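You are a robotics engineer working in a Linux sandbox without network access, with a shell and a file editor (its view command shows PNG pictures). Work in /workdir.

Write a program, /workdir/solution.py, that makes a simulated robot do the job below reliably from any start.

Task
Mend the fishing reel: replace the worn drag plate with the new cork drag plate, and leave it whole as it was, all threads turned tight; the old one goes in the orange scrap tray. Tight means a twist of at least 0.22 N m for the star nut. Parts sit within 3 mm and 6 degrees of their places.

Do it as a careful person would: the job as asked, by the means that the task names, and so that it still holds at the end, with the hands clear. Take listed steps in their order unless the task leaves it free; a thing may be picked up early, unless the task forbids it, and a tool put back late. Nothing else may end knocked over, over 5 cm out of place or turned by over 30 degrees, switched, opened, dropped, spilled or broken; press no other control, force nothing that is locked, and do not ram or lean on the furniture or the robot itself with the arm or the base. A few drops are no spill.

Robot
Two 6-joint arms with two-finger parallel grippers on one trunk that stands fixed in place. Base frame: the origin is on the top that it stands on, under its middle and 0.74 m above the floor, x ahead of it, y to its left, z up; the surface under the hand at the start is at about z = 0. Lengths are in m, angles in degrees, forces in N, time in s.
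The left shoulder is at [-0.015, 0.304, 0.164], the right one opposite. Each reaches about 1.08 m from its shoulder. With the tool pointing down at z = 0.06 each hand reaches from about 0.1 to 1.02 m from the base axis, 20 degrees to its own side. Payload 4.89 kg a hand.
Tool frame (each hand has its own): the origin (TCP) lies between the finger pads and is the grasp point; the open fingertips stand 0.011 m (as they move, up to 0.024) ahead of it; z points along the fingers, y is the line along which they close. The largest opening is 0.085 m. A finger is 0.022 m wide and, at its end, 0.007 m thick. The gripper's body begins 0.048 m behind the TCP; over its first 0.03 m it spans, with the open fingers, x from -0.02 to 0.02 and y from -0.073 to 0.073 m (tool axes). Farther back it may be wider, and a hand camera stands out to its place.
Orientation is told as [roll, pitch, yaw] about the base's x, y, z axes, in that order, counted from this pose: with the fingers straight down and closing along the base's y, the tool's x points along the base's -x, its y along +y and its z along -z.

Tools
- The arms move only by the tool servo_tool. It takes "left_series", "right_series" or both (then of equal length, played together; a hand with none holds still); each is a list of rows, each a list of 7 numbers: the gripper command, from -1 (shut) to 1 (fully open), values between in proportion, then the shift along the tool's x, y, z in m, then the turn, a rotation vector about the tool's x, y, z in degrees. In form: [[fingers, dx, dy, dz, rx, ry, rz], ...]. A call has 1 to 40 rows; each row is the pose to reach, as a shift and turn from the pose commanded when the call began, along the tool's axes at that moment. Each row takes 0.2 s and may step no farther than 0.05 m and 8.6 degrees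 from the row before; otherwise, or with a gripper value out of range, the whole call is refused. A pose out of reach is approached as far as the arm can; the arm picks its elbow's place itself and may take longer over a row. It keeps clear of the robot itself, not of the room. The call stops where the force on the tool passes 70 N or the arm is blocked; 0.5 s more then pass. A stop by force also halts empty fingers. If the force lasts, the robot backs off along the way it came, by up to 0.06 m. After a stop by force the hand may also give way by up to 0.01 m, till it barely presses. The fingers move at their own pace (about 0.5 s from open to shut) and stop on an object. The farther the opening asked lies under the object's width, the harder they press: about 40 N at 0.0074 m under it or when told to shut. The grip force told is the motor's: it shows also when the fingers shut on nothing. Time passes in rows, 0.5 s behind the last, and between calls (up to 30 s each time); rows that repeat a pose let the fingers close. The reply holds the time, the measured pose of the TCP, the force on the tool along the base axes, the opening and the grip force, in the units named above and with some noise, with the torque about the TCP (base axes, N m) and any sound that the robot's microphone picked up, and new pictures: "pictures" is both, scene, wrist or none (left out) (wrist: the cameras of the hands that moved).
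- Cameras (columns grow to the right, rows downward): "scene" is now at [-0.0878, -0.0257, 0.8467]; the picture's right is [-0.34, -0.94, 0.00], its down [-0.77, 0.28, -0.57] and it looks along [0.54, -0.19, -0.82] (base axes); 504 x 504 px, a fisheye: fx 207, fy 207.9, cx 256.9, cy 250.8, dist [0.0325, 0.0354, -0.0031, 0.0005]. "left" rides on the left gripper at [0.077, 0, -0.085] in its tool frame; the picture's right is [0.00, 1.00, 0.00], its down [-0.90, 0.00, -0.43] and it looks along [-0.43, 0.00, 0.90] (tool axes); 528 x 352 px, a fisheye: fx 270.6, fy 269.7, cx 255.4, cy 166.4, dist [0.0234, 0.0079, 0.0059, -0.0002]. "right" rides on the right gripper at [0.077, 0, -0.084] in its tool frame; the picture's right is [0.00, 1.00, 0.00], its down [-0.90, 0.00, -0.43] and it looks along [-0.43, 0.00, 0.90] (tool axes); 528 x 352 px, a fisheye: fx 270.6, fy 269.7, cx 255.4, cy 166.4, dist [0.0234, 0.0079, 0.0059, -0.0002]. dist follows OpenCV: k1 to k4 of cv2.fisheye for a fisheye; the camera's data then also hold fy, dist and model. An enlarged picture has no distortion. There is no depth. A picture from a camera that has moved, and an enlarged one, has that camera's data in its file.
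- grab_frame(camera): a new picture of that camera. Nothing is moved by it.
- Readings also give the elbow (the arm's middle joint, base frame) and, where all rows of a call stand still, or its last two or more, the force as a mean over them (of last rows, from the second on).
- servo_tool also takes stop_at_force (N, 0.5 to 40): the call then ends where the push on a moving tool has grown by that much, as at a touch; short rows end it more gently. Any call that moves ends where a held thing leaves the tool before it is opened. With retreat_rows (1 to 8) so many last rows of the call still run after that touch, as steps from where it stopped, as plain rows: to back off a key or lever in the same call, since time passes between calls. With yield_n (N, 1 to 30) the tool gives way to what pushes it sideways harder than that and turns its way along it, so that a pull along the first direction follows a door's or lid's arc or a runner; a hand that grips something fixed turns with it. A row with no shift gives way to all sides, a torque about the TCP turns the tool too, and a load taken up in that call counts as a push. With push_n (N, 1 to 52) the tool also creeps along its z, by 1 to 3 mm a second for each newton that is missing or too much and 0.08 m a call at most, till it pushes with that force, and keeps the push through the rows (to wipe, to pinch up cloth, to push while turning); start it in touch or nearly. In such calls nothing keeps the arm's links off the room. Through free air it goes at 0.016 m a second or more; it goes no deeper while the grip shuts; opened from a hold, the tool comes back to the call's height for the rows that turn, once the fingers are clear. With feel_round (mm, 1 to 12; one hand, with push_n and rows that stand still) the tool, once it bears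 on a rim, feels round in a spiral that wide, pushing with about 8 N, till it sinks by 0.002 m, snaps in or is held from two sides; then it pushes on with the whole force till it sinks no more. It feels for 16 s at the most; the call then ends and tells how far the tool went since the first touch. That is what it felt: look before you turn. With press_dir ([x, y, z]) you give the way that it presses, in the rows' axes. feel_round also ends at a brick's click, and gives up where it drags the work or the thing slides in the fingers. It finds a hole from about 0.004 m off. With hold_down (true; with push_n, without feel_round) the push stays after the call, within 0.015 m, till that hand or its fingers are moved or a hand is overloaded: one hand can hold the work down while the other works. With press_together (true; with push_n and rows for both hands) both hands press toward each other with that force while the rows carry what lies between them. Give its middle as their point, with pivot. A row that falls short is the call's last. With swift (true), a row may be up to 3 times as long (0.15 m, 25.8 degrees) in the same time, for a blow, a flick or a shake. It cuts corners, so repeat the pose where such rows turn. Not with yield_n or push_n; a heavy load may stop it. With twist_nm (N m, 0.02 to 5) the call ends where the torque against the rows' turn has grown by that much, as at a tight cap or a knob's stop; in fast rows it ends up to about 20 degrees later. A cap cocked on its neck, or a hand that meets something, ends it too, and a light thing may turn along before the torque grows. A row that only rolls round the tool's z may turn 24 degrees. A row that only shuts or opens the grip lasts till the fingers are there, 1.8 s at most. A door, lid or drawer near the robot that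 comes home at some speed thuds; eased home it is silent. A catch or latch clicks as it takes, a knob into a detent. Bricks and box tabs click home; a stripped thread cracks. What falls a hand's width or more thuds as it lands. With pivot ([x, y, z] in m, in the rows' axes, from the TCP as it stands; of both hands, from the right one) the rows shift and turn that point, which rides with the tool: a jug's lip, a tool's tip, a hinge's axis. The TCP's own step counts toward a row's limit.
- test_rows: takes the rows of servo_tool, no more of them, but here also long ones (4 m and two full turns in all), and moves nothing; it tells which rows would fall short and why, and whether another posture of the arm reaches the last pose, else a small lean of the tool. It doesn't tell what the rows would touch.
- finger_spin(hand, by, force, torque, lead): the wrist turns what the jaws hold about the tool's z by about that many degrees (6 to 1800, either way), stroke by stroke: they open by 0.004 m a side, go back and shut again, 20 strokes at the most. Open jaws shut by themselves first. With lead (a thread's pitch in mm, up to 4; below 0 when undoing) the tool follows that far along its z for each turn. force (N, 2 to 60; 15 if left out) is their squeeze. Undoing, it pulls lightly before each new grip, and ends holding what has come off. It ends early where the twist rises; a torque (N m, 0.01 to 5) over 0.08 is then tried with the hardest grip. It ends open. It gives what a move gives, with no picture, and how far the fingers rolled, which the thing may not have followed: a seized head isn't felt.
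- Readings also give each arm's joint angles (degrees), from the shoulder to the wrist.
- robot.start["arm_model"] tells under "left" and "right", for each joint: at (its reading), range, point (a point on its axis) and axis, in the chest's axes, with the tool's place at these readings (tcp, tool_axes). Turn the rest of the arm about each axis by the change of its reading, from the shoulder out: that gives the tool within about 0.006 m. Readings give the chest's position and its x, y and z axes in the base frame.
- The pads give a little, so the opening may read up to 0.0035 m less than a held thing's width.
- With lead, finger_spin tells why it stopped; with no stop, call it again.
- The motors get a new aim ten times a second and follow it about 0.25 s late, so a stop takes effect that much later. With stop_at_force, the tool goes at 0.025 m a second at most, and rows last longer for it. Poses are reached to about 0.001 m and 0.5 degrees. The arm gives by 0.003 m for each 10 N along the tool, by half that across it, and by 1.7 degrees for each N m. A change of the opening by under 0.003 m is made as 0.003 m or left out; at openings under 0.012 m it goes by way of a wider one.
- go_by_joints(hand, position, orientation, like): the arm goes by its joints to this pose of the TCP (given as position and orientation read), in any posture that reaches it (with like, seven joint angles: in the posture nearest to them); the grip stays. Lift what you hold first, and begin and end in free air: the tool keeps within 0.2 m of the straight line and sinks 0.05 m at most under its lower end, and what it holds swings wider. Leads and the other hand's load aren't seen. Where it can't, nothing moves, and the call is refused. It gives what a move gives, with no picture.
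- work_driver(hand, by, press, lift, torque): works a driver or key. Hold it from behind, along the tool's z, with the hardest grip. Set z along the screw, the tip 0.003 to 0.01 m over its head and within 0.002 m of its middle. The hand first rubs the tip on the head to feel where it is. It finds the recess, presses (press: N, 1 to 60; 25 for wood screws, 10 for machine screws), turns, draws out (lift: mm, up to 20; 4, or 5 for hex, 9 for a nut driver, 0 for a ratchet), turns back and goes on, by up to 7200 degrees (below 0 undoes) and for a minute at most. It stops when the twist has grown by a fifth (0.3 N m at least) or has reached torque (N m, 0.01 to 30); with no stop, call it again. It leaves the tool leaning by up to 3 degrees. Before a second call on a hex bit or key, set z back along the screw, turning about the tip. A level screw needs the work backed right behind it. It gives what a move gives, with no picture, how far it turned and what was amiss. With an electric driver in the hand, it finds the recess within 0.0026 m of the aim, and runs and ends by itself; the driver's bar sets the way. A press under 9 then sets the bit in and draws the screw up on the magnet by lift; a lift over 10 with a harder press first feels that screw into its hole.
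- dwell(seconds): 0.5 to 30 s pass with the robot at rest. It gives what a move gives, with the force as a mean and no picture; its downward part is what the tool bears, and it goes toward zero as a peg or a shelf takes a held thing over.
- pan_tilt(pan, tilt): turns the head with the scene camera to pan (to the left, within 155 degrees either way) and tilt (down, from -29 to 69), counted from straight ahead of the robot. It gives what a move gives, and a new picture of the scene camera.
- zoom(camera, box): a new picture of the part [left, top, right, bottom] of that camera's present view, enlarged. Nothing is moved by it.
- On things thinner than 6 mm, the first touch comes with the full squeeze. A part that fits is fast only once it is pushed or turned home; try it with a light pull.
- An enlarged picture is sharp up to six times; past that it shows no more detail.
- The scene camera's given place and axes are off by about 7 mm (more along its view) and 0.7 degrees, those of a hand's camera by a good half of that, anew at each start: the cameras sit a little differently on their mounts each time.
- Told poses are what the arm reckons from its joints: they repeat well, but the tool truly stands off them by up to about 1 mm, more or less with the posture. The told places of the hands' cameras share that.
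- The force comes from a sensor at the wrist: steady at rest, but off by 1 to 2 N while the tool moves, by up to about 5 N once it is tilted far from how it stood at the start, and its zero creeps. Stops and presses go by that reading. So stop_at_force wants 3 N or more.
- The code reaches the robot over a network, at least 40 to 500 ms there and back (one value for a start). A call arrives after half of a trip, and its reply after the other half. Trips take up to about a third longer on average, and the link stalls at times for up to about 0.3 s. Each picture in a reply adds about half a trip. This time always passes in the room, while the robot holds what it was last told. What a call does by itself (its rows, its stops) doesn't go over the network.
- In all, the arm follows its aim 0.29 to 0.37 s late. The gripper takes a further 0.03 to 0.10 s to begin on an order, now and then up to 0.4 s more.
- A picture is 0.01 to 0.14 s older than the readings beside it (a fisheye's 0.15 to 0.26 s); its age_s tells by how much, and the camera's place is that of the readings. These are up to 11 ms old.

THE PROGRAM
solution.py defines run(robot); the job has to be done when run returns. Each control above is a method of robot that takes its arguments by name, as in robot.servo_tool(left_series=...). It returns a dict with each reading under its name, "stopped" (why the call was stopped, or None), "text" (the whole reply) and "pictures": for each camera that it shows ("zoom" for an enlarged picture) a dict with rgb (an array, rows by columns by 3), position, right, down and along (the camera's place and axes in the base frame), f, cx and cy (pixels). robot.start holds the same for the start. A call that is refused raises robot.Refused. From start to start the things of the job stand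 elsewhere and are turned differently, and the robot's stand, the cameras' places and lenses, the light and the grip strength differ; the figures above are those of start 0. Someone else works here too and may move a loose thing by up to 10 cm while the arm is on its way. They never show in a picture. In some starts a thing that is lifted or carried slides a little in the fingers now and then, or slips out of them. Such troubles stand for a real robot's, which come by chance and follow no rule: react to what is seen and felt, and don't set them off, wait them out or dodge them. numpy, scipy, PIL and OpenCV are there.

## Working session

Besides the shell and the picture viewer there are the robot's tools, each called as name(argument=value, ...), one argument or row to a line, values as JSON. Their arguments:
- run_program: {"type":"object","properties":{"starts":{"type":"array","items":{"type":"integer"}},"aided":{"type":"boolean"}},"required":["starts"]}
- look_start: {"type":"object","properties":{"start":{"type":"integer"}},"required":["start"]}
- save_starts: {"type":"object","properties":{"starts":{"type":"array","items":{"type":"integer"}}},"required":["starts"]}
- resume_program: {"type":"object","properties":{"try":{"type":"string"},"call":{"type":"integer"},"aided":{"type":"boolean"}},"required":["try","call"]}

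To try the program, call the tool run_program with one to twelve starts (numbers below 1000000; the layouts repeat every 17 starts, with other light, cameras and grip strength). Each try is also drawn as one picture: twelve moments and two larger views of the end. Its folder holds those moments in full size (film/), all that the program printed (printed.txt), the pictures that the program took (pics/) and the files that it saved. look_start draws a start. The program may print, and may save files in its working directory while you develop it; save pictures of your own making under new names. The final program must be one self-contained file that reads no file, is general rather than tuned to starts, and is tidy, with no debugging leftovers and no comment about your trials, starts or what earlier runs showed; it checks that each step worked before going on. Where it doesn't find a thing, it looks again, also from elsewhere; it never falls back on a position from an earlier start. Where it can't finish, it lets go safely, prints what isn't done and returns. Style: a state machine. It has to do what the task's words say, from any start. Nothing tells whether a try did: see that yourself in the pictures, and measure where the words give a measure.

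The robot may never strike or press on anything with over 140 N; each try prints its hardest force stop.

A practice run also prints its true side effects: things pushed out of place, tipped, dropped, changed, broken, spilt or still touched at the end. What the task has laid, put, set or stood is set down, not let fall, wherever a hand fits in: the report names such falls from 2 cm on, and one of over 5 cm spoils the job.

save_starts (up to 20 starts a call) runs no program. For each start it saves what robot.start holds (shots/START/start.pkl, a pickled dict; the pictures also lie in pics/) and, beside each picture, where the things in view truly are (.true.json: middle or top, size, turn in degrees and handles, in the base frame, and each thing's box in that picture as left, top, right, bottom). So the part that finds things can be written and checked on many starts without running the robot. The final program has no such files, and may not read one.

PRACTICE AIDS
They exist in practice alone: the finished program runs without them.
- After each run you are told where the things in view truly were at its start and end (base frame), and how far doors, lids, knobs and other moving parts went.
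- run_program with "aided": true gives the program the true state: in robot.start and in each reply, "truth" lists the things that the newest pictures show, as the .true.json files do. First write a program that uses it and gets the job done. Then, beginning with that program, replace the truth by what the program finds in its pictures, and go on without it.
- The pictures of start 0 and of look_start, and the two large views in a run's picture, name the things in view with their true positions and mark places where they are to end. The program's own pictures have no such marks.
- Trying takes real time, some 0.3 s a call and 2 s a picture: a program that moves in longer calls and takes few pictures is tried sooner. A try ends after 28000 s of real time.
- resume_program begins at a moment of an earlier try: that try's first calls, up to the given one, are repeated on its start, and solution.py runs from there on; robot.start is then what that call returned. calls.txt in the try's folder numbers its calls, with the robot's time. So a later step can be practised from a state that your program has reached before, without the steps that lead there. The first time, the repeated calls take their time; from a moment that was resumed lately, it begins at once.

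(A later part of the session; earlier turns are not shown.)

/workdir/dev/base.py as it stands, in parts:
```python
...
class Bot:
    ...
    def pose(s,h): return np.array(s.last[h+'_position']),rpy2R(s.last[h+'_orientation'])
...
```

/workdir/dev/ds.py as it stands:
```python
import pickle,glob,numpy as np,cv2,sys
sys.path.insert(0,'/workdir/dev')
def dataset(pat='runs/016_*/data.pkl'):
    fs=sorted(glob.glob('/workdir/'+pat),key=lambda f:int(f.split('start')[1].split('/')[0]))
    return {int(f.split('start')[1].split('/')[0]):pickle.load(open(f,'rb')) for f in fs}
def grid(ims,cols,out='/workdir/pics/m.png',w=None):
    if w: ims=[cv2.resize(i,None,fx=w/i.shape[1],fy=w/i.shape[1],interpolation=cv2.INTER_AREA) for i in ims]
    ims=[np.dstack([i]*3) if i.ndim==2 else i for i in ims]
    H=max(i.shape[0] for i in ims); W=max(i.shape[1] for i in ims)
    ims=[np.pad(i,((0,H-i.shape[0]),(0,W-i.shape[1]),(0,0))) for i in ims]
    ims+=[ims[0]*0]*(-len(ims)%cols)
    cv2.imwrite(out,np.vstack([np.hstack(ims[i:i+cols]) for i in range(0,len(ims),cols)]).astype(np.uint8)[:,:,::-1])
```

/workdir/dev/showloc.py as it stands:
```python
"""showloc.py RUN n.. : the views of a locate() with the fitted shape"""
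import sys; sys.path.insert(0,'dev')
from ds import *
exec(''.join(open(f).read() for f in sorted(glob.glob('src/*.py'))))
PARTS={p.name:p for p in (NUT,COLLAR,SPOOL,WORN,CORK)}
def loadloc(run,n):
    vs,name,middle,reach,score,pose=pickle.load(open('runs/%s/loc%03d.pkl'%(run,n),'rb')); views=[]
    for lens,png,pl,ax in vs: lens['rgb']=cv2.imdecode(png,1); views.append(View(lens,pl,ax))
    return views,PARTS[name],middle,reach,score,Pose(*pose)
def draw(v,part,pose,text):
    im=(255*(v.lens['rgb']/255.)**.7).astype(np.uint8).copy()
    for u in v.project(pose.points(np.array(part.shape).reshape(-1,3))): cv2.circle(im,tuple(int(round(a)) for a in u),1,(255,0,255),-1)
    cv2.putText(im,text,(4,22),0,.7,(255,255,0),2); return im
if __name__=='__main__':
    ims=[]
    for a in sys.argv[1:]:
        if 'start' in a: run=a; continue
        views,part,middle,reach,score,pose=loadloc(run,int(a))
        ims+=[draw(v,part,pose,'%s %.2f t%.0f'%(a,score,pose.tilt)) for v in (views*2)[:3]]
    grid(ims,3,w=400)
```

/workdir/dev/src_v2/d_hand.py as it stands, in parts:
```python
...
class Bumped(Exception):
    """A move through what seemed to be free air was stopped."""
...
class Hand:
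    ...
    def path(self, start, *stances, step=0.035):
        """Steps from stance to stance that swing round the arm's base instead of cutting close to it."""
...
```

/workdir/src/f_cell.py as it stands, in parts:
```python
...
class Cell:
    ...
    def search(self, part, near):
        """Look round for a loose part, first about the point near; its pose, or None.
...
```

run_program(
  starts=[0,4,6,9,10,12,14,16],
)

```text
start 0: the program ran to its end; ended at 875 s after 467 calls; force stops 0; side effects: none; picture: runs/035_start0/film.png
truly, at the start (base frame, m): new cork drag plate middle [0.234, -0.204, 0.005], turned 114.0 degrees; reel spool middle [0.18, -0.102, 0.072], turned -45.0 degrees; brass collar middle [0.18, -0.102, 0.097], turned -45.0 degrees; star nut middle [0.18, -0.102, 0.109], turned -45.0 degrees; scrap top [0.364, -0.412, 0.004], turned -47.0 degrees; reel leaflet middle [0.37, 0.003, 0.133], turned -47.0 degrees; blue fishing line spool middle [0.742, -0.191, 0.011], turned -45.0 degrees; orange scrap tray middle [0.364, -0.412, 0.01], turned -47.0 degrees
truly, at the end (base frame, m): new cork drag plate middle [0.181, -0.102, 0.045], turned 157.0 degrees; reel spool middle [0.351, -0.213, 0.05], turned 96.0 degrees; brass collar middle [0.299, -0.251, 0.006], turned -99.0 degrees; star nut middle [0.337, -0.258, 0.006], turned -42.0 degrees; worn drag plate middle [0.365, -0.412, 0.009], turned -150.0 degrees; scrap top [0.364, -0.412, 0.004], turned -47.0 degrees
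Not done, because the spool lies where the fingers cannot get at it: the spool is not on the reel; the collar is not on the reel; the star nut is not on the reel; the star nut has not been tightened.
t=875 calls=467 setbacks=5 D254 Slipped@park:spoo rescue:spoo D25 Slipped@put_on:spoo rescue:spoo D29 Slipped@put_on:spoo rescue:spoo D80 Slipped@put_on:spoo D0 Slipped@put_on:spoo rescue:spoo Stuck@rescue:spoo give_up:spoo

start 4: the program ran to its end; ended at 738 s after 393 calls; force stops 0; side effects: none; picture: runs/035_start4/film.png
truly, at the start (base frame, m): new cork drag plate middle [0.074, -0.278, 0.005], turned -114.0 degrees; reel spool middle [0.18, -0.102, 0.072], turned -45.0 degrees; brass collar middle [0.18, -0.102, 0.097], turned -45.0 degrees; star nut middle [0.18, -0.102, 0.109], turned -45.0 degrees; scrap top [0.307, -0.201, 0.004], turned -89.0 degrees; reel leaflet middle [0.39, 0.008, 0.133], turned -42.0 degrees; orange scrap tray middle [0.307, -0.201, 0.01], turned -89.0 degrees
truly, at the end (base frame, m): new cork drag plate middle [0.18, -0.102, 0.045], turned -102.0 degrees; reel spool middle [0.181, -0.103, 0.073], turned -45.0 degrees; brass collar middle [0.421, -0.222, 0.006], turned -130.0 degrees; star nut middle [0.33, -0.33, 0.006], turned 150.0 degrees; worn drag plate middle [0.309, -0.206, 0.009], turned -76.0 degrees; scrap top [0.307, -0.201, 0.004], turned -89.0 degrees; orange scrap tray middle [0.307, -0.201, 0.01], turned -89.0 degrees; reel leaflet middle [0.39, 0.008, 0.133], turned -42.0 degrees
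t=738 calls=393 setbacks=6 D331 Slipped@park:spoo rescue:spoo D243 Slipped@put_on:spoo D291 Slipped@put_on:spoo D51 Slipped@put_on:spoo rescue:spoo D242 Slipped@put_on:spoo D0 Slipped@put_on:spoo rescue:spoo

start 6: the program ran to its end; ended at 1998 s after 1793 calls; force stops 1, the hardest at 70 N; side effects: none; picture: runs/035_start6/film.png
truly, at the start (base frame, m): new cork drag plate middle [0.255, -0.245, 0.005], turned -8.0 degrees; reel spool middle [0.305, -0.1, 0.072], turned -90.0 degrees; brass collar middle [0.305, -0.1, 0.097], turned -90.0 degrees; star nut middle [0.305, -0.1, 0.109], turned -90.0 degrees; scrap top [0.425, -0.449, 0.004], turned -85.0 degrees; blue fishing line spool middle [0.64, -0.56, 0.011], turned -90.0 degrees; reel leaflet middle [0.616, -0.103, 0.133], turned -103.0 degrees; orange scrap tray middle [0.425, -0.449, 0.01], turned -85.0 degrees
truly, at the end (base frame, m): new cork drag plate middle [0.305, -0.1, 0.045], turned 8.0 degrees; reel spool middle [0.236, -0.066, 0.045], turned -105.0 degrees; brass collar middle [0.21, -0.14, 0.006], turned -90.0 degrees; star nut middle [0.25, 0.0, 0.006], turned 15.0 degrees; scrap top [0.425, -0.449, 0.004], turned -85.0 degrees
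Not done, because the spool lies where the fingers cannot get at it: the spool is not on the reel; the collar is not on the reel; the star nut is not on the reel; the star nut has not been tightened.
t=1998 calls=1793 setbacks=10 D57 Slipped@park:spoo rescue:spoo D114 Slipped@put_on:spoo D0 Slipped@put_on:spoo D26 Slipped@put_on:spoo rescue:spoo D1 Slipped@put_on:spoo rescue:spoo rescue:spoo rescue:spoo Bumped@recover:spoo Slipped@back_off:spoo rescue:spoo Stuck@rescue:spoo give_up:spoo

start 9: the program ran to its end; ended at 877 s after 505 calls; force stops 10, the hardest at 95 N; side effects: none; picture: runs/035_start9/film.png
truly, at the start (base frame, m): new cork drag plate middle [0.239, -0.23, 0.005], turned -173.0 degrees; reel spool middle [0.305, -0.15, 0.072], turned -90.0 degrees; brass collar middle [0.305, -0.15, 0.097], turned -90.0 degrees; star nut middle [0.305, -0.15, 0.109], turned -90.0 degrees; scrap top [0.369, -0.412, 0.004], turned -152.0 degrees; orange scrap tray middle [0.369, -0.412, 0.01], turned -152.0 degrees; reel leaflet middle [0.639, -0.18, 0.133], turned -89.0 degrees; blue fishing line spool middle [0.64, -0.61, 0.011], turned -90.0 degrees
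truly, at the end (base frame, m): new cork drag plate middle [0.305, -0.149, 0.045], turned -165.0 degrees; reel spool middle [0.515, -0.443, 0.024], turned 165.0 degrees; brass collar middle [0.211, -0.109, 0.006], turned -105.0 degrees; star nut middle [0.281, -0.039, 0.006], turned 90.0 degrees; worn drag plate middle [0.375, -0.426, 0.009], turned -139.0 degrees; scrap top [0.374, -0.426, 0.004], turned -158.0 degrees; orange scrap tray middle [0.374, -0.426, 0.01], turned -158.0 degrees; reel leaflet middle [0.639, -0.18, 0.133], turned -89.0 degrees
Not done, because there is no room for the spool: the spool is not on the reel; the collar is not on the reel; the star nut is not on the reel; the star nut has not been tightened.
t=877 calls=505 setbacks=15 D64 Slipped@park:spoo rescue:spoo D56 Slipped@put_on:spoo rescue:spoo D63 Slipped@put_on:spoo rescue:spoo D46 Slipped@put_on:spoo rescue:spoo D1 Slipped@put_on:spoo rescue:spoo Bumped@park:spoo Bumped@park:spoo Bumped@park:spoo Bumped@park:spoo Bumped@park:spoo Bumped@park:spoo Bumped@park:spoo Bumped@park:spoo Bumped@park:spoo Bumped@park:spoo Stuck@park:spoo give_up:spoo

start 10: the program ran to its end; ended at 605 s after 391 calls; force stops 0; side effects: none; picture: runs/035_start10/film.png
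truly, at the start (base frame, m): new cork drag plate middle [0.355, -0.026, 0.005], turned 111.0 degrees; reel spool middle [0.305, -0.15, 0.072], turned -90.0 degrees; brass collar middle [0.305, -0.15, 0.097], turned -90.0 degrees; star nut middle [0.305, -0.15, 0.109], turned -90.0 degrees; scrap top [0.251, -0.287, 0.004], turned 172.0 degrees; reel leaflet middle [0.588, -0.167, 0.133], turned -99.0 degrees; blue fishing line spool middle [0.64, -0.61, 0.011], turned -90.0 degrees
truly, at the end (base frame, m): new cork drag plate middle [0.305, -0.15, 0.045], turned 94.0 degrees; reel spool middle [0.306, -0.15, 0.073], turned -90.0 degrees; brass collar middle [0.211, -0.11, 0.006], turned -135.0 degrees; star nut middle [0.251, -0.05, 0.006], turned 15.0 degrees; worn drag plate middle [0.25, -0.285, 0.009], turned -135.0 degrees; scrap top [0.251, -0.287, 0.004], turned 172.0 degrees; orange scrap tray middle [0.251, -0.287, 0.01], turned 172.0 degrees; reel leaflet middle [0.59, -0.168, 0.133], turned -98.0 degrees
t=605 calls=391 setbacks=6 D61 Slipped@park:spoo rescue:spoo D75 Slipped@put_on:spoo rescue:spoo D50 Slipped@put_on:spoo rescue:spoo D149 Slipped@put_on:spoo D127 Slipped@put_on:spoo D126 Slipped@put_on:spoo

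start 12: the program ran to its end; ended at 652 s after 406 calls; force stops 0; side effects: none; picture: runs/035_start12/film.png
truly, at the start (base frame, m): new cork drag plate middle [0.13, -0.276, 0.005], turned 10.0 degrees; reel spool middle [0.305, -0.15, 0.072], turned -90.0 degrees; brass collar middle [0.305, -0.15, 0.097], turned -90.0 degrees; star nut middle [0.305, -0.15, 0.109], turned -90.0 degrees; scrap top [0.321, -0.354, 0.004], turned -94.0 degrees; reel leaflet middle [0.617, -0.034, 0.133], turned -95.0 degrees; blue fishing line spool middle [0.64, -0.61, 0.011], turned -90.0 degrees; orange scrap tray middle [0.321, -0.354, 0.01], turned -94.0 degrees
truly, at the end (base frame, m): new cork drag plate middle [0.305, -0.15, 0.045], turned 6.0 degrees; reel spool middle [0.305, -0.15, 0.073], turned -94.0 degrees; brass collar middle [0.21, -0.111, 0.006], turned -136.0 degrees; star nut middle [0.251, -0.051, 0.006], turned 15.0 degrees; worn drag plate middle [0.341, -0.351, 0.009], turned 122.0 degrees; scrap top [0.321, -0.354, 0.004], turned -94.0 degrees; orange scrap tray middle [0.321, -0.354, 0.01], turned -94.0 degrees; reel leaflet middle [0.617, -0.034, 0.133], turned -95.0 degrees
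t=652 calls=406 setbacks=7 D101 Slipped@park:spoo Slipped@put_on:cork D207 Slipped@put_on:spoo D234 Slipped@put_on:spoo D129 Slipped@put_on:spoo D86 Slipped@put_on:spoo rescue:spoo D62 Slipped@put_on:spoo

start 14: the program ran to its end; ended at 1024 s after 699 calls; force stops 0; side effects: none; picture: runs/035_start14/film.png
truly, at the start (base frame, m): new cork drag plate middle [0.101, -0.207, 0.005], turned -109.0 degrees; reel spool middle [0.18, -0.102, 0.072], turned -45.0 degrees; brass collar middle [0.18, -0.102, 0.097], turned -45.0 degrees; star nut middle [0.18, -0.102, 0.109], turned -45.0 degrees; scrap top [0.311, -0.188, 0.004], turned 113.0 degrees; reel leaflet middle [0.363, 0.068, 0.133], turned -44.0 degrees; orange scrap tray middle [0.311, -0.188, 0.01], turned 113.0 degrees
truly, at the end (base frame, m): new cork drag plate middle [0.101, -0.207, 0.005], turned -109.0 degrees; reel spool middle [0.317, -0.201, 0.028], turned -114.0 degrees; brass collar middle [0.39, -0.28, 0.006], turned -91.0 degrees; star nut middle [0.33, -0.319, 0.006], turned 150.0 degrees; worn drag plate middle [0.45, -0.22, 0.005], turned -71.0 degrees; scrap top [0.313, -0.19, 0.004], turned 113.0 degrees; orange scrap tray middle [0.313, -0.19, 0.01], turned 113.0 degrees; reel leaflet middle [0.363, 0.068, 0.133], turned -44.0 degrees; blue fishing line spool middle [0.742, -0.191, 0.011], turned -45.0 degrees
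Not done, because the worn plate does not go into the tray: the cork plate is not on the reel; the spool is not on the reel; the collar is not on the reel; the star nut is not on the reel; the worn plate is not in the tray; the star nut has not been tightened.
t=1024 calls=699 setbacks=41 D158 Slipped@park:spoo Stuck@scrap:worn give_up:worn

start 16: the program ran to its end; ended at 1529 s after 741 calls; force stops 13, the hardest at 158 N; side effects: rl spool on the floor; rl leaflet is still touched; picture: runs/035_start16/film.png
truly, at the start (base frame, m): new cork drag plate middle [0.198, -0.337, 0.005], turned -119.0 degrees; reel spool middle [0.305, -0.15, 0.072], turned -90.0 degrees; brass collar middle [0.305, -0.15, 0.097], turned -90.0 degrees; star nut middle [0.305, -0.15, 0.109], turned -90.0 degrees; scrap top [0.332, -0.506, 0.004], turned -86.0 degrees; blue fishing line spool middle [0.64, -0.61, 0.011], turned -90.0 degrees; orange scrap tray middle [0.332, -0.506, 0.01], turned -86.0 degrees; reel leaflet middle [0.576, -0.243, 0.133], turned -103.0 degrees
truly, at the end (base frame, m): new cork drag plate middle [0.305, -0.15, 0.045], turned -87.0 degrees; reel spool middle [0.019, -1.03, -0.69], turned 82.0 degrees; star nut middle [0.25, -0.05, 0.006], turned 15.0 degrees; worn drag plate middle [0.332, -0.509, 0.009], turned 180.0 degrees; scrap top [0.332, -0.506, 0.004], turned -86.0 degrees; reel leaflet middle [0.213, -0.018, 0.072], turned -132.0 degrees
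Not done, because the star nut lies where the fingers cannot get at it: the star nut is not on the reel; the star nut has not been tightened.
t=1529 calls=741 setbacks=24 D81 Slipped@park:spoo rescue:spoo Slipped@put_on:cork Slipped@fetch:spoo D111 Slipped@put_on:spoo D0 Slipped@put_on:spoo rescue:spoo D1 Slipped@put_on:spoo Bumped@recover:spoo Slipped@back_off:spoo Slipped@recover:spoo Bumped@recover:spoo Bumped@recover:spoo Bumped@fetch:coll Slipped@back_off:coll Bumped@recover:coll Slipped@back_off:coll Bumped@recover:coll Slipped@back_off:coll Bumped@recover:coll Bumped@fetch:star Bumped@fetch:star Bumped@fetch:star Bumped@fetch:star Bumped@fetch:star Bumped@
```

```bash
cd /workdir
python - <<'E'
import re
def show(run,pat,b,a,nth=0):
    L=open('/workdir/runs/%s/log.txt'%run).read().split('\n'); L=[l for l in L if '  test' not in l]
    i=[k for k,l in enumerate(L) if re.search(pat,l)][nth]
    for l in L[max(i-b,0):i+a+1]:
        l=re.sub(r" T \[[^\]]*\]","",l); l=re.sub(r"\{'stop_at_force': ([\d.]+)\}",r"sf\1",l).replace('stopped in row','STOP').replace('/travel/go','/tg').replace('viewpoints/face','vf'); print(l[:200])
    print()
show('035_start9','Bumped',9,12)
show('035_start16','Bumped',7,10)
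E
```

```text
448 794.4 rescue/grip/settle 0  [310.4 -212.8 75.4] [38.9, 4.0, 1.5] F [0.2, 0.2, 1.4] w50.4 f0 j-24  
449 796.9 rescue/grip/probe 9 sf8.0 [308.2 -193.9 52.7] [38.9, 4.0, 1.5] F [-0.7, 0.2, 1.0] w50.4 f0 j-19  
450 802.6 rescue/grip/shut/set_fingers 1  [308.2 -197.9 51.4] [39.8, 3.8, 2.0] F [-2.1, -17.2, -5.0] w40.8 f35 j-21  
451 803.7 rescue/draw_off/probe 28 sf12.0 [307.9 -198.9 51.0] [41.0, 3.4, 2.2] F [-1.4, -7.9, -0.4] w39.1 f35 j-23 STOP 3 (right hand): the force on the tool changed by as much as was asked; the comma
452 804.9 rescue/draw_off/probe 28 sf12.0 [307.8 -199.7 50.8] [41.6, 3.3, 2.4] F [-2.2, -9.2, -0.4] w38.4 f35 j-24 STOP 3 (right hand): the force on the tool changed by as much as was asked; the comma
453 806.0 rescue/draw_off/probe 28 sf12.0 [308.0 -200.4 50.7] [42.6, 3.0, 2.6] F [-1.4, -7.6, -0.4] w37.2 f35 j-26 STOP 3 (right hand): the force on the tool changed by as much as was asked; the comma
454 807.1 rescue/draw_off/probe 28 sf12.0 [307.9 -201.2 50.3] [43.3, 2.7, 2.8] F [-2.4, -7.2, -0.3] w36.0 f35 j-28 STOP 3 (right hand): the force on the tool changed by as much as was asked; the comma
== park spool call 454
456 808.4 park/set_down/tg 26  [307.5 -201.2 51.5] [42.5, 2.6, 2.7] F [-0.4, -0.2, 1.0] w44.9 f3 j-26 STOP 3 (right hand): the force on the tool passed its limit at 71 N (the readings are from after t
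!! park Bumped()
== back_off spool call 456
457 809.6 back_off/probe 9 sf20.0 [307.7 -202.7 50.5] [43.5, 2.1, 3.1] F [-1.3, -4.8, -1.0] w34.3 f34 j-29 STOP 3 (right hand): the force on the tool changed by as much as was asked; the commanded pos
== park spool call 457
461 811.2 park/set_down/tg 25  [306.7 -203.9 52.3] [41.8, 1.8, 2.8] F [-2.6, -5.3, -0.4] w34.3 f1 j-27 STOP 2 (right hand): the force on the tool passed its limit at 89 N (the readings are from after 
!! park Bumped()
== back_off spool call 461
462 812.1 back_off/probe 9 sf20.0 [307.2 -212.4 45.4] [39.9, 1.6, 3.0] F [1.1, -25.4, -18.8] w10.3 f35 j-27 STOP 1 (right hand): the force on the tool changed by as much as was asked; the commanded po
== park spool call 462
466 813.7 park/set_down/tg 25  [306.9 -212.4 45.4] [39.6, 0.7, 3.2] F [-1.3, -1.5, 0.6] w10.1 f35 j-28 STOP 2 (right hand): the force on the tool passed its limit at 72 N (the readings are from after 
!! park Bumped()
== back_off spool call 466
467 814.9 back_off/probe 9 sf20.0 [306.9 -212.5 45.5] [39.6, 0.5, 3.3] F [-1.1, -2.2, 0.6] w10.1 f34 j-28 STOP 3 (right hand): the force on the tool changed by as much as was asked; the commanded pose

539 1034.0 recover/search/examine/vf/tg 8  [397.0 -93.6 136.2] [-0.1, 19.8, 0.1] F [-0.2, 0.1, 0.6] w50.4 f0 j22  
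   loc62 recover/search/examine spool 3 at [354.0 -98.0 14.0] score 0.21 [305.9 -149.0 26.0] yaw 38 tilt 4 fall 54
542 1060.3 recover/search/examine/vf/tg 13  [38.7 52.0 135.6] [0.0, 20.1, 60.0] F [0.1, -1.0, 1.1] w50.4 f0 j13  
545 1063.7 recover/search/examine/vf/tg 11  [92.1 77.7 127.0] [0.0, 0.2, 120.3] F [-0.5, 0.0, 0.4] w50.4 f0 j-50  
551 1069.3 recover/search/examine/vf/tg 20  [90.2 91.7 126.6] [-0.1, 0.1, -29.8] F [0.2, -0.4, 0.6] w50.4 f0 j101  
   loc63 recover/search/examine spool 3 at [22.0 14.0 14.0] score 0.30 [0.2 1.6 25.2] yaw 2 tilt 4 fall 124
554 1098.7 recover/search/vf/tg 30  [699.0 -231.2 217.2] [-0.4, 0.1, -118.1] F [1.4, -1.8, 4.9] w53.6 f0 j123 STOP 30 (right hand): the force on the tool passed its limit at 90 N (the readings are fro
!! recover Bumped()
== back_off spool call 554
555 1100.3 back_off/probe 9 sf20.0 [696.9 -229.1 234.6] [0.0, 0.5, -117.7] F [0.0, 0.3, 0.6] w50.8 f0 j123 STOP 6 (right hand): the held thing left the tool; the commanded pose is now the measured one
!! back_off Slipped()
== recover spool call 555
556 1101.5 recover/rise/go 2  [696.9 -228.9 264.5] [0.1, 0.5, -117.8] F [-0.1, 0.2, 0.3] w50.8 f0 j123  stops so far: 1, the hardest at 90 N
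558 1107.2 recover/face/tg 20  [334.1 -234.2 129.6] [9.7, 0.0, -33.2] F [21.4, 12.8, 29.7] w62.8 f39 j38  stops so far: 1, the hardest at 90 N
   see64 recover/see_on_spindle/see spool NO [305.5 -149.5 59.8] off [0.6 0.6 6.8] edge [0.01 0.01 0.01] col 0.83 
561 1109.8 recover/search/vf/tg 6  [338.6 -165.6 173.3] [-3.2, 17.7, -30.8] F [3.0, -7.3, 19.8] w58.0 f34 j43  stops so far: 1, the hardest at 90 N
564 1111.7 recover/search/vf/tg 15  [360.3 -178.0 163.7] [-9.5, 11.9, -56.5] F [-0.5, -0.2, 0.5] w50.4 f0 j68 STOP 5 (right hand): the held thing left the tool; the commanded pose is now the measured 
!! recover Slipped()
```

```bash
cd /workdir; ls runs/035_start16/film | head -20; grep -E " loc" runs/035_start9/log.txt | tail -4 | cut -c1-140; python - <<'E'
import sys,glob; sys.path.insert(0,'dev')
from ds import *
fs=sorted(glob.glob('runs/035_start16/film/*.png'))
ims=[cv2.imread(f)[...,::-1].copy() for f in fs[7:11]]
grid(ims,2,w=640)
E
```

```text
00_0s.png
01_35s.png
02_89s.png
03_130s.png
04_187s.png
05_304s.png
06_455s.png
07_759s.png
08_897s.png
09_1064s.png
10_1338s.png
11_1529s.png
   loc50 recover/search/examine spool 2 at [74.0 -374.0 34.0] score 0.32 [72.4 -374.7 27.6] yaw -11 tilt 152 fall 77
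   loc51 recover/search/examine spool 3 at [102.0 -314.0 94.0] score 0.38 [80.6 -380.8 49.3] yaw 137 tilt 99 fall -116
   loc53 recover/search/examine spool 3 at [294.0 -118.0 14.0] score 0.42 [306.1 -146.4 24.8] yaw 142 tilt 168 fall 58
   loc54 recover/search/examine spool 3 at [330.0 -174.0 64.0] score 0.45 [305.0 -152.7 23.8] yaw -12 tilt 164 fall -102
```

View /workdir/pics/m.png

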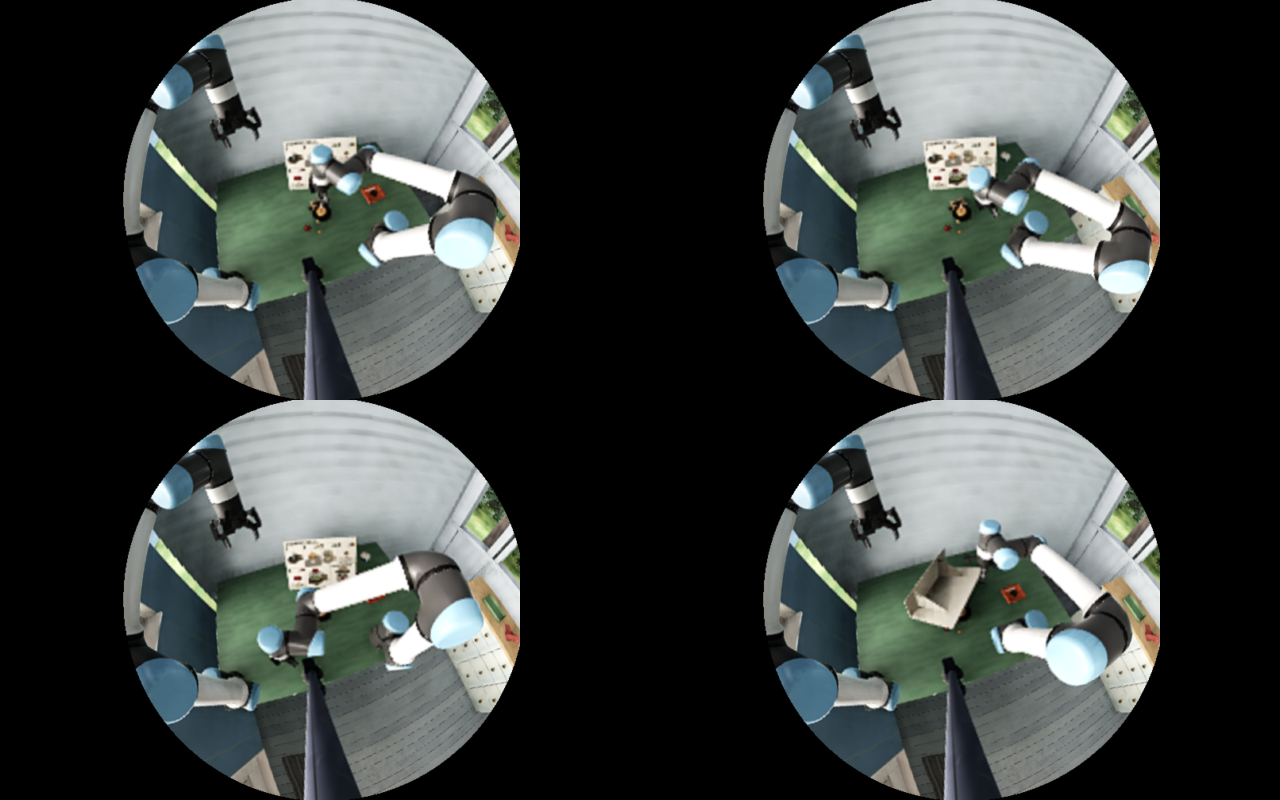

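```bash
cd /workdir; grep -E " loc|DROP|^== rescue|rescue/grip/(shut|probe)|STOP|passed its|Bumped" runs/035_start6/log.txt | tail -22 | sed -e 's/recover.search.examine//; s/ T \[[^]]*\]//; s/\/set_fingers//; s/{.*}//' | cut -c1-165; grep " loc" runs/035_start0/log.txt | tail -1; python - <<'E'
import sys,glob; sys.path.insert(0,'dev'); sys.argv=['x']
from showloc import *
ims=[]
for s,k in ((0,-1),(6,-1)):
    fs=sorted(glob.glob('runs/035_start%d/loc*.pkl'%s)); n=int(fs[k][-7:-4]); views,part,m,r,sc,pose=loadloc('035_start%d'%s,n)
    ims+=[draw(v,part,pose,'s%d %.2f t%.0f'%(s,sc,pose.tilt)) for v in (views*2)[:3]]
grid(ims,3,w=380)
E
```

```text
   loc65  spool 3 at [30.0 10.0 14.0] score 0.29 [0.3 -1.0 23.7] yaw 159 tilt 2 fall -21
   loc67  spool 3 at [238.0 -66.0 54.0] score 0.92 [236.1 -66.0 45.6] yaw 77 tilt 32 fall 157
   loc68  spool 3 at [470.0 -210.0 84.0] score 0.32 [506.4 -245.0 53.4] yaw 37 tilt 71 fall 179
   loc70  spool 3 at [230.0 -118.0 14.0] score 0.79 [236.9 -65.7 44.9] yaw 77 tilt 32 fall 154
   loc71  spool 3 at [98.0 -130.0 54.0] score 0.12 [174.1 -167.9 70.1] yaw 23 tilt 87 fall 6
   loc73  spool 3 at [294.0 -54.0 14.0] score 0.59 [236.8 -65.7 46.2] yaw 121 tilt 34 fall 162
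   loc74  spool 3 at [46.0 -366.0 54.0] score 0.27 [69.2 -420.1 79.1] yaw 27 tilt 152 fall -1
   loc76  spool 3 at [218.0 -10.0 14.0] score 0.72 [236.1 -65.6 46.2] yaw 76 tilt 31 fall 156
   loc77  spool 3 at [490.0 -238.0 64.0] score 0.37 [532.8 -281.1 51.6] yaw 45 tilt 103 fall 55
   loc79  spool 3 at [178.0 -86.0 14.0] score 0.54 [236.8 -66.0 45.1] yaw 118 tilt 31 fall 155
   loc80  spool 3 at [330.0 -74.0 44.0] score 0.20 [356.1 -90.9 54.5] yaw 128 tilt 65 fall 178
1558 1627.2 recover/search/viewpoints/face/travel/go 21  [690.0 -227.6 219.7] [-3.3, 0.5, -117.2] F [-2.1, 1.2, 6.2] w53.7 f17 j122 stopped in row 21 (right hand): t
!! recover Bumped()
   loc83  spool 3 at [22.0 -78.0 74.0] score 0.32 [-32.6 -77.2 110.2] yaw 134 tilt 85 fall -46
   loc84  spool 3 at [-50.0 -86.0 34.0] score 0.22 [-42.0 -54.7 95.6] yaw -21 tilt 75 fall 28
   loc86  spool 3 at [238.0 -66.0 54.0] score 0.91 [237.0 -66.0 45.4] yaw 76 tilt 31 fall 153
   loc87  spool 3 at [458.0 -214.0 104.0] score 0.43 [552.3 -246.7 48.8] yaw 98 tilt 100 fall -17
   loc89  spool 3 at [506.0 -194.0 94.0] score 0.42 [549.2 -246.6 49.5] yaw 36 tilt 96 fall -21
   loc90  spool 3 at [50.0 -334.0 74.0] score 0.36 [68.7 -376.0 48.3] yaw 131 tilt 101 fall -113
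   loc92  spool 3 at [226.0 -114.0 14.0] score 0.78 [236.6 -65.8 45.1] yaw 77 tilt 33 fall 154
   loc93  spool 3 at [110.0 -118.0 64.0] score 0.12 [135.5 -108.0 49.5] yaw 53 tilt 103 fall -177
== rescue spool call 1790
   loc52 recover/search/examine spool 3 at [-18.0 -306.0 104.0] score 0.39 [34.7 -370.2 50.8] yaw -151 tilt 83 fall -67
```

View /workdir/pics/m.png

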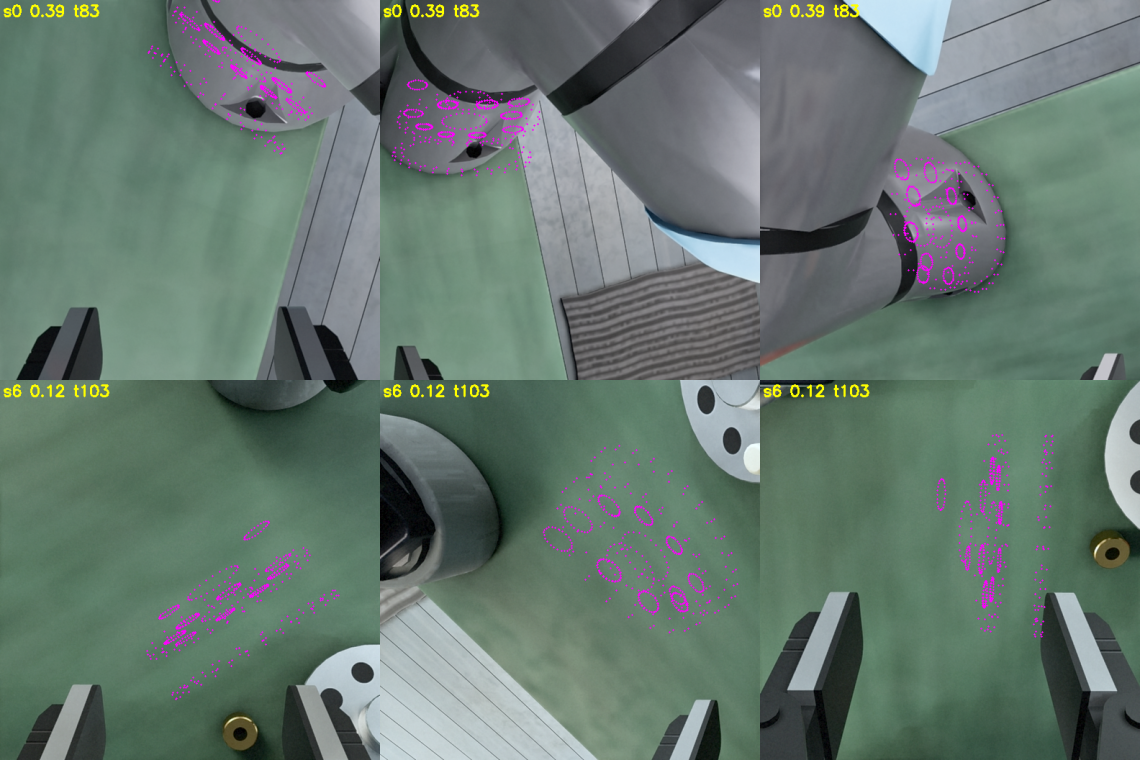

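```bash
cd /workdir && ls && wc -l src/*
```

```text
dev
pics
runs
shots
solution.py
src
start0
  163 src/a_model.py
  149 src/b_view.py
  120 src/c_find.py
  143 src/c_match.py
  167 src/d_hand.py
  143 src/e_room.py
  193 src/f_cell.py
  526 src/g_job.py
 1604 total
```

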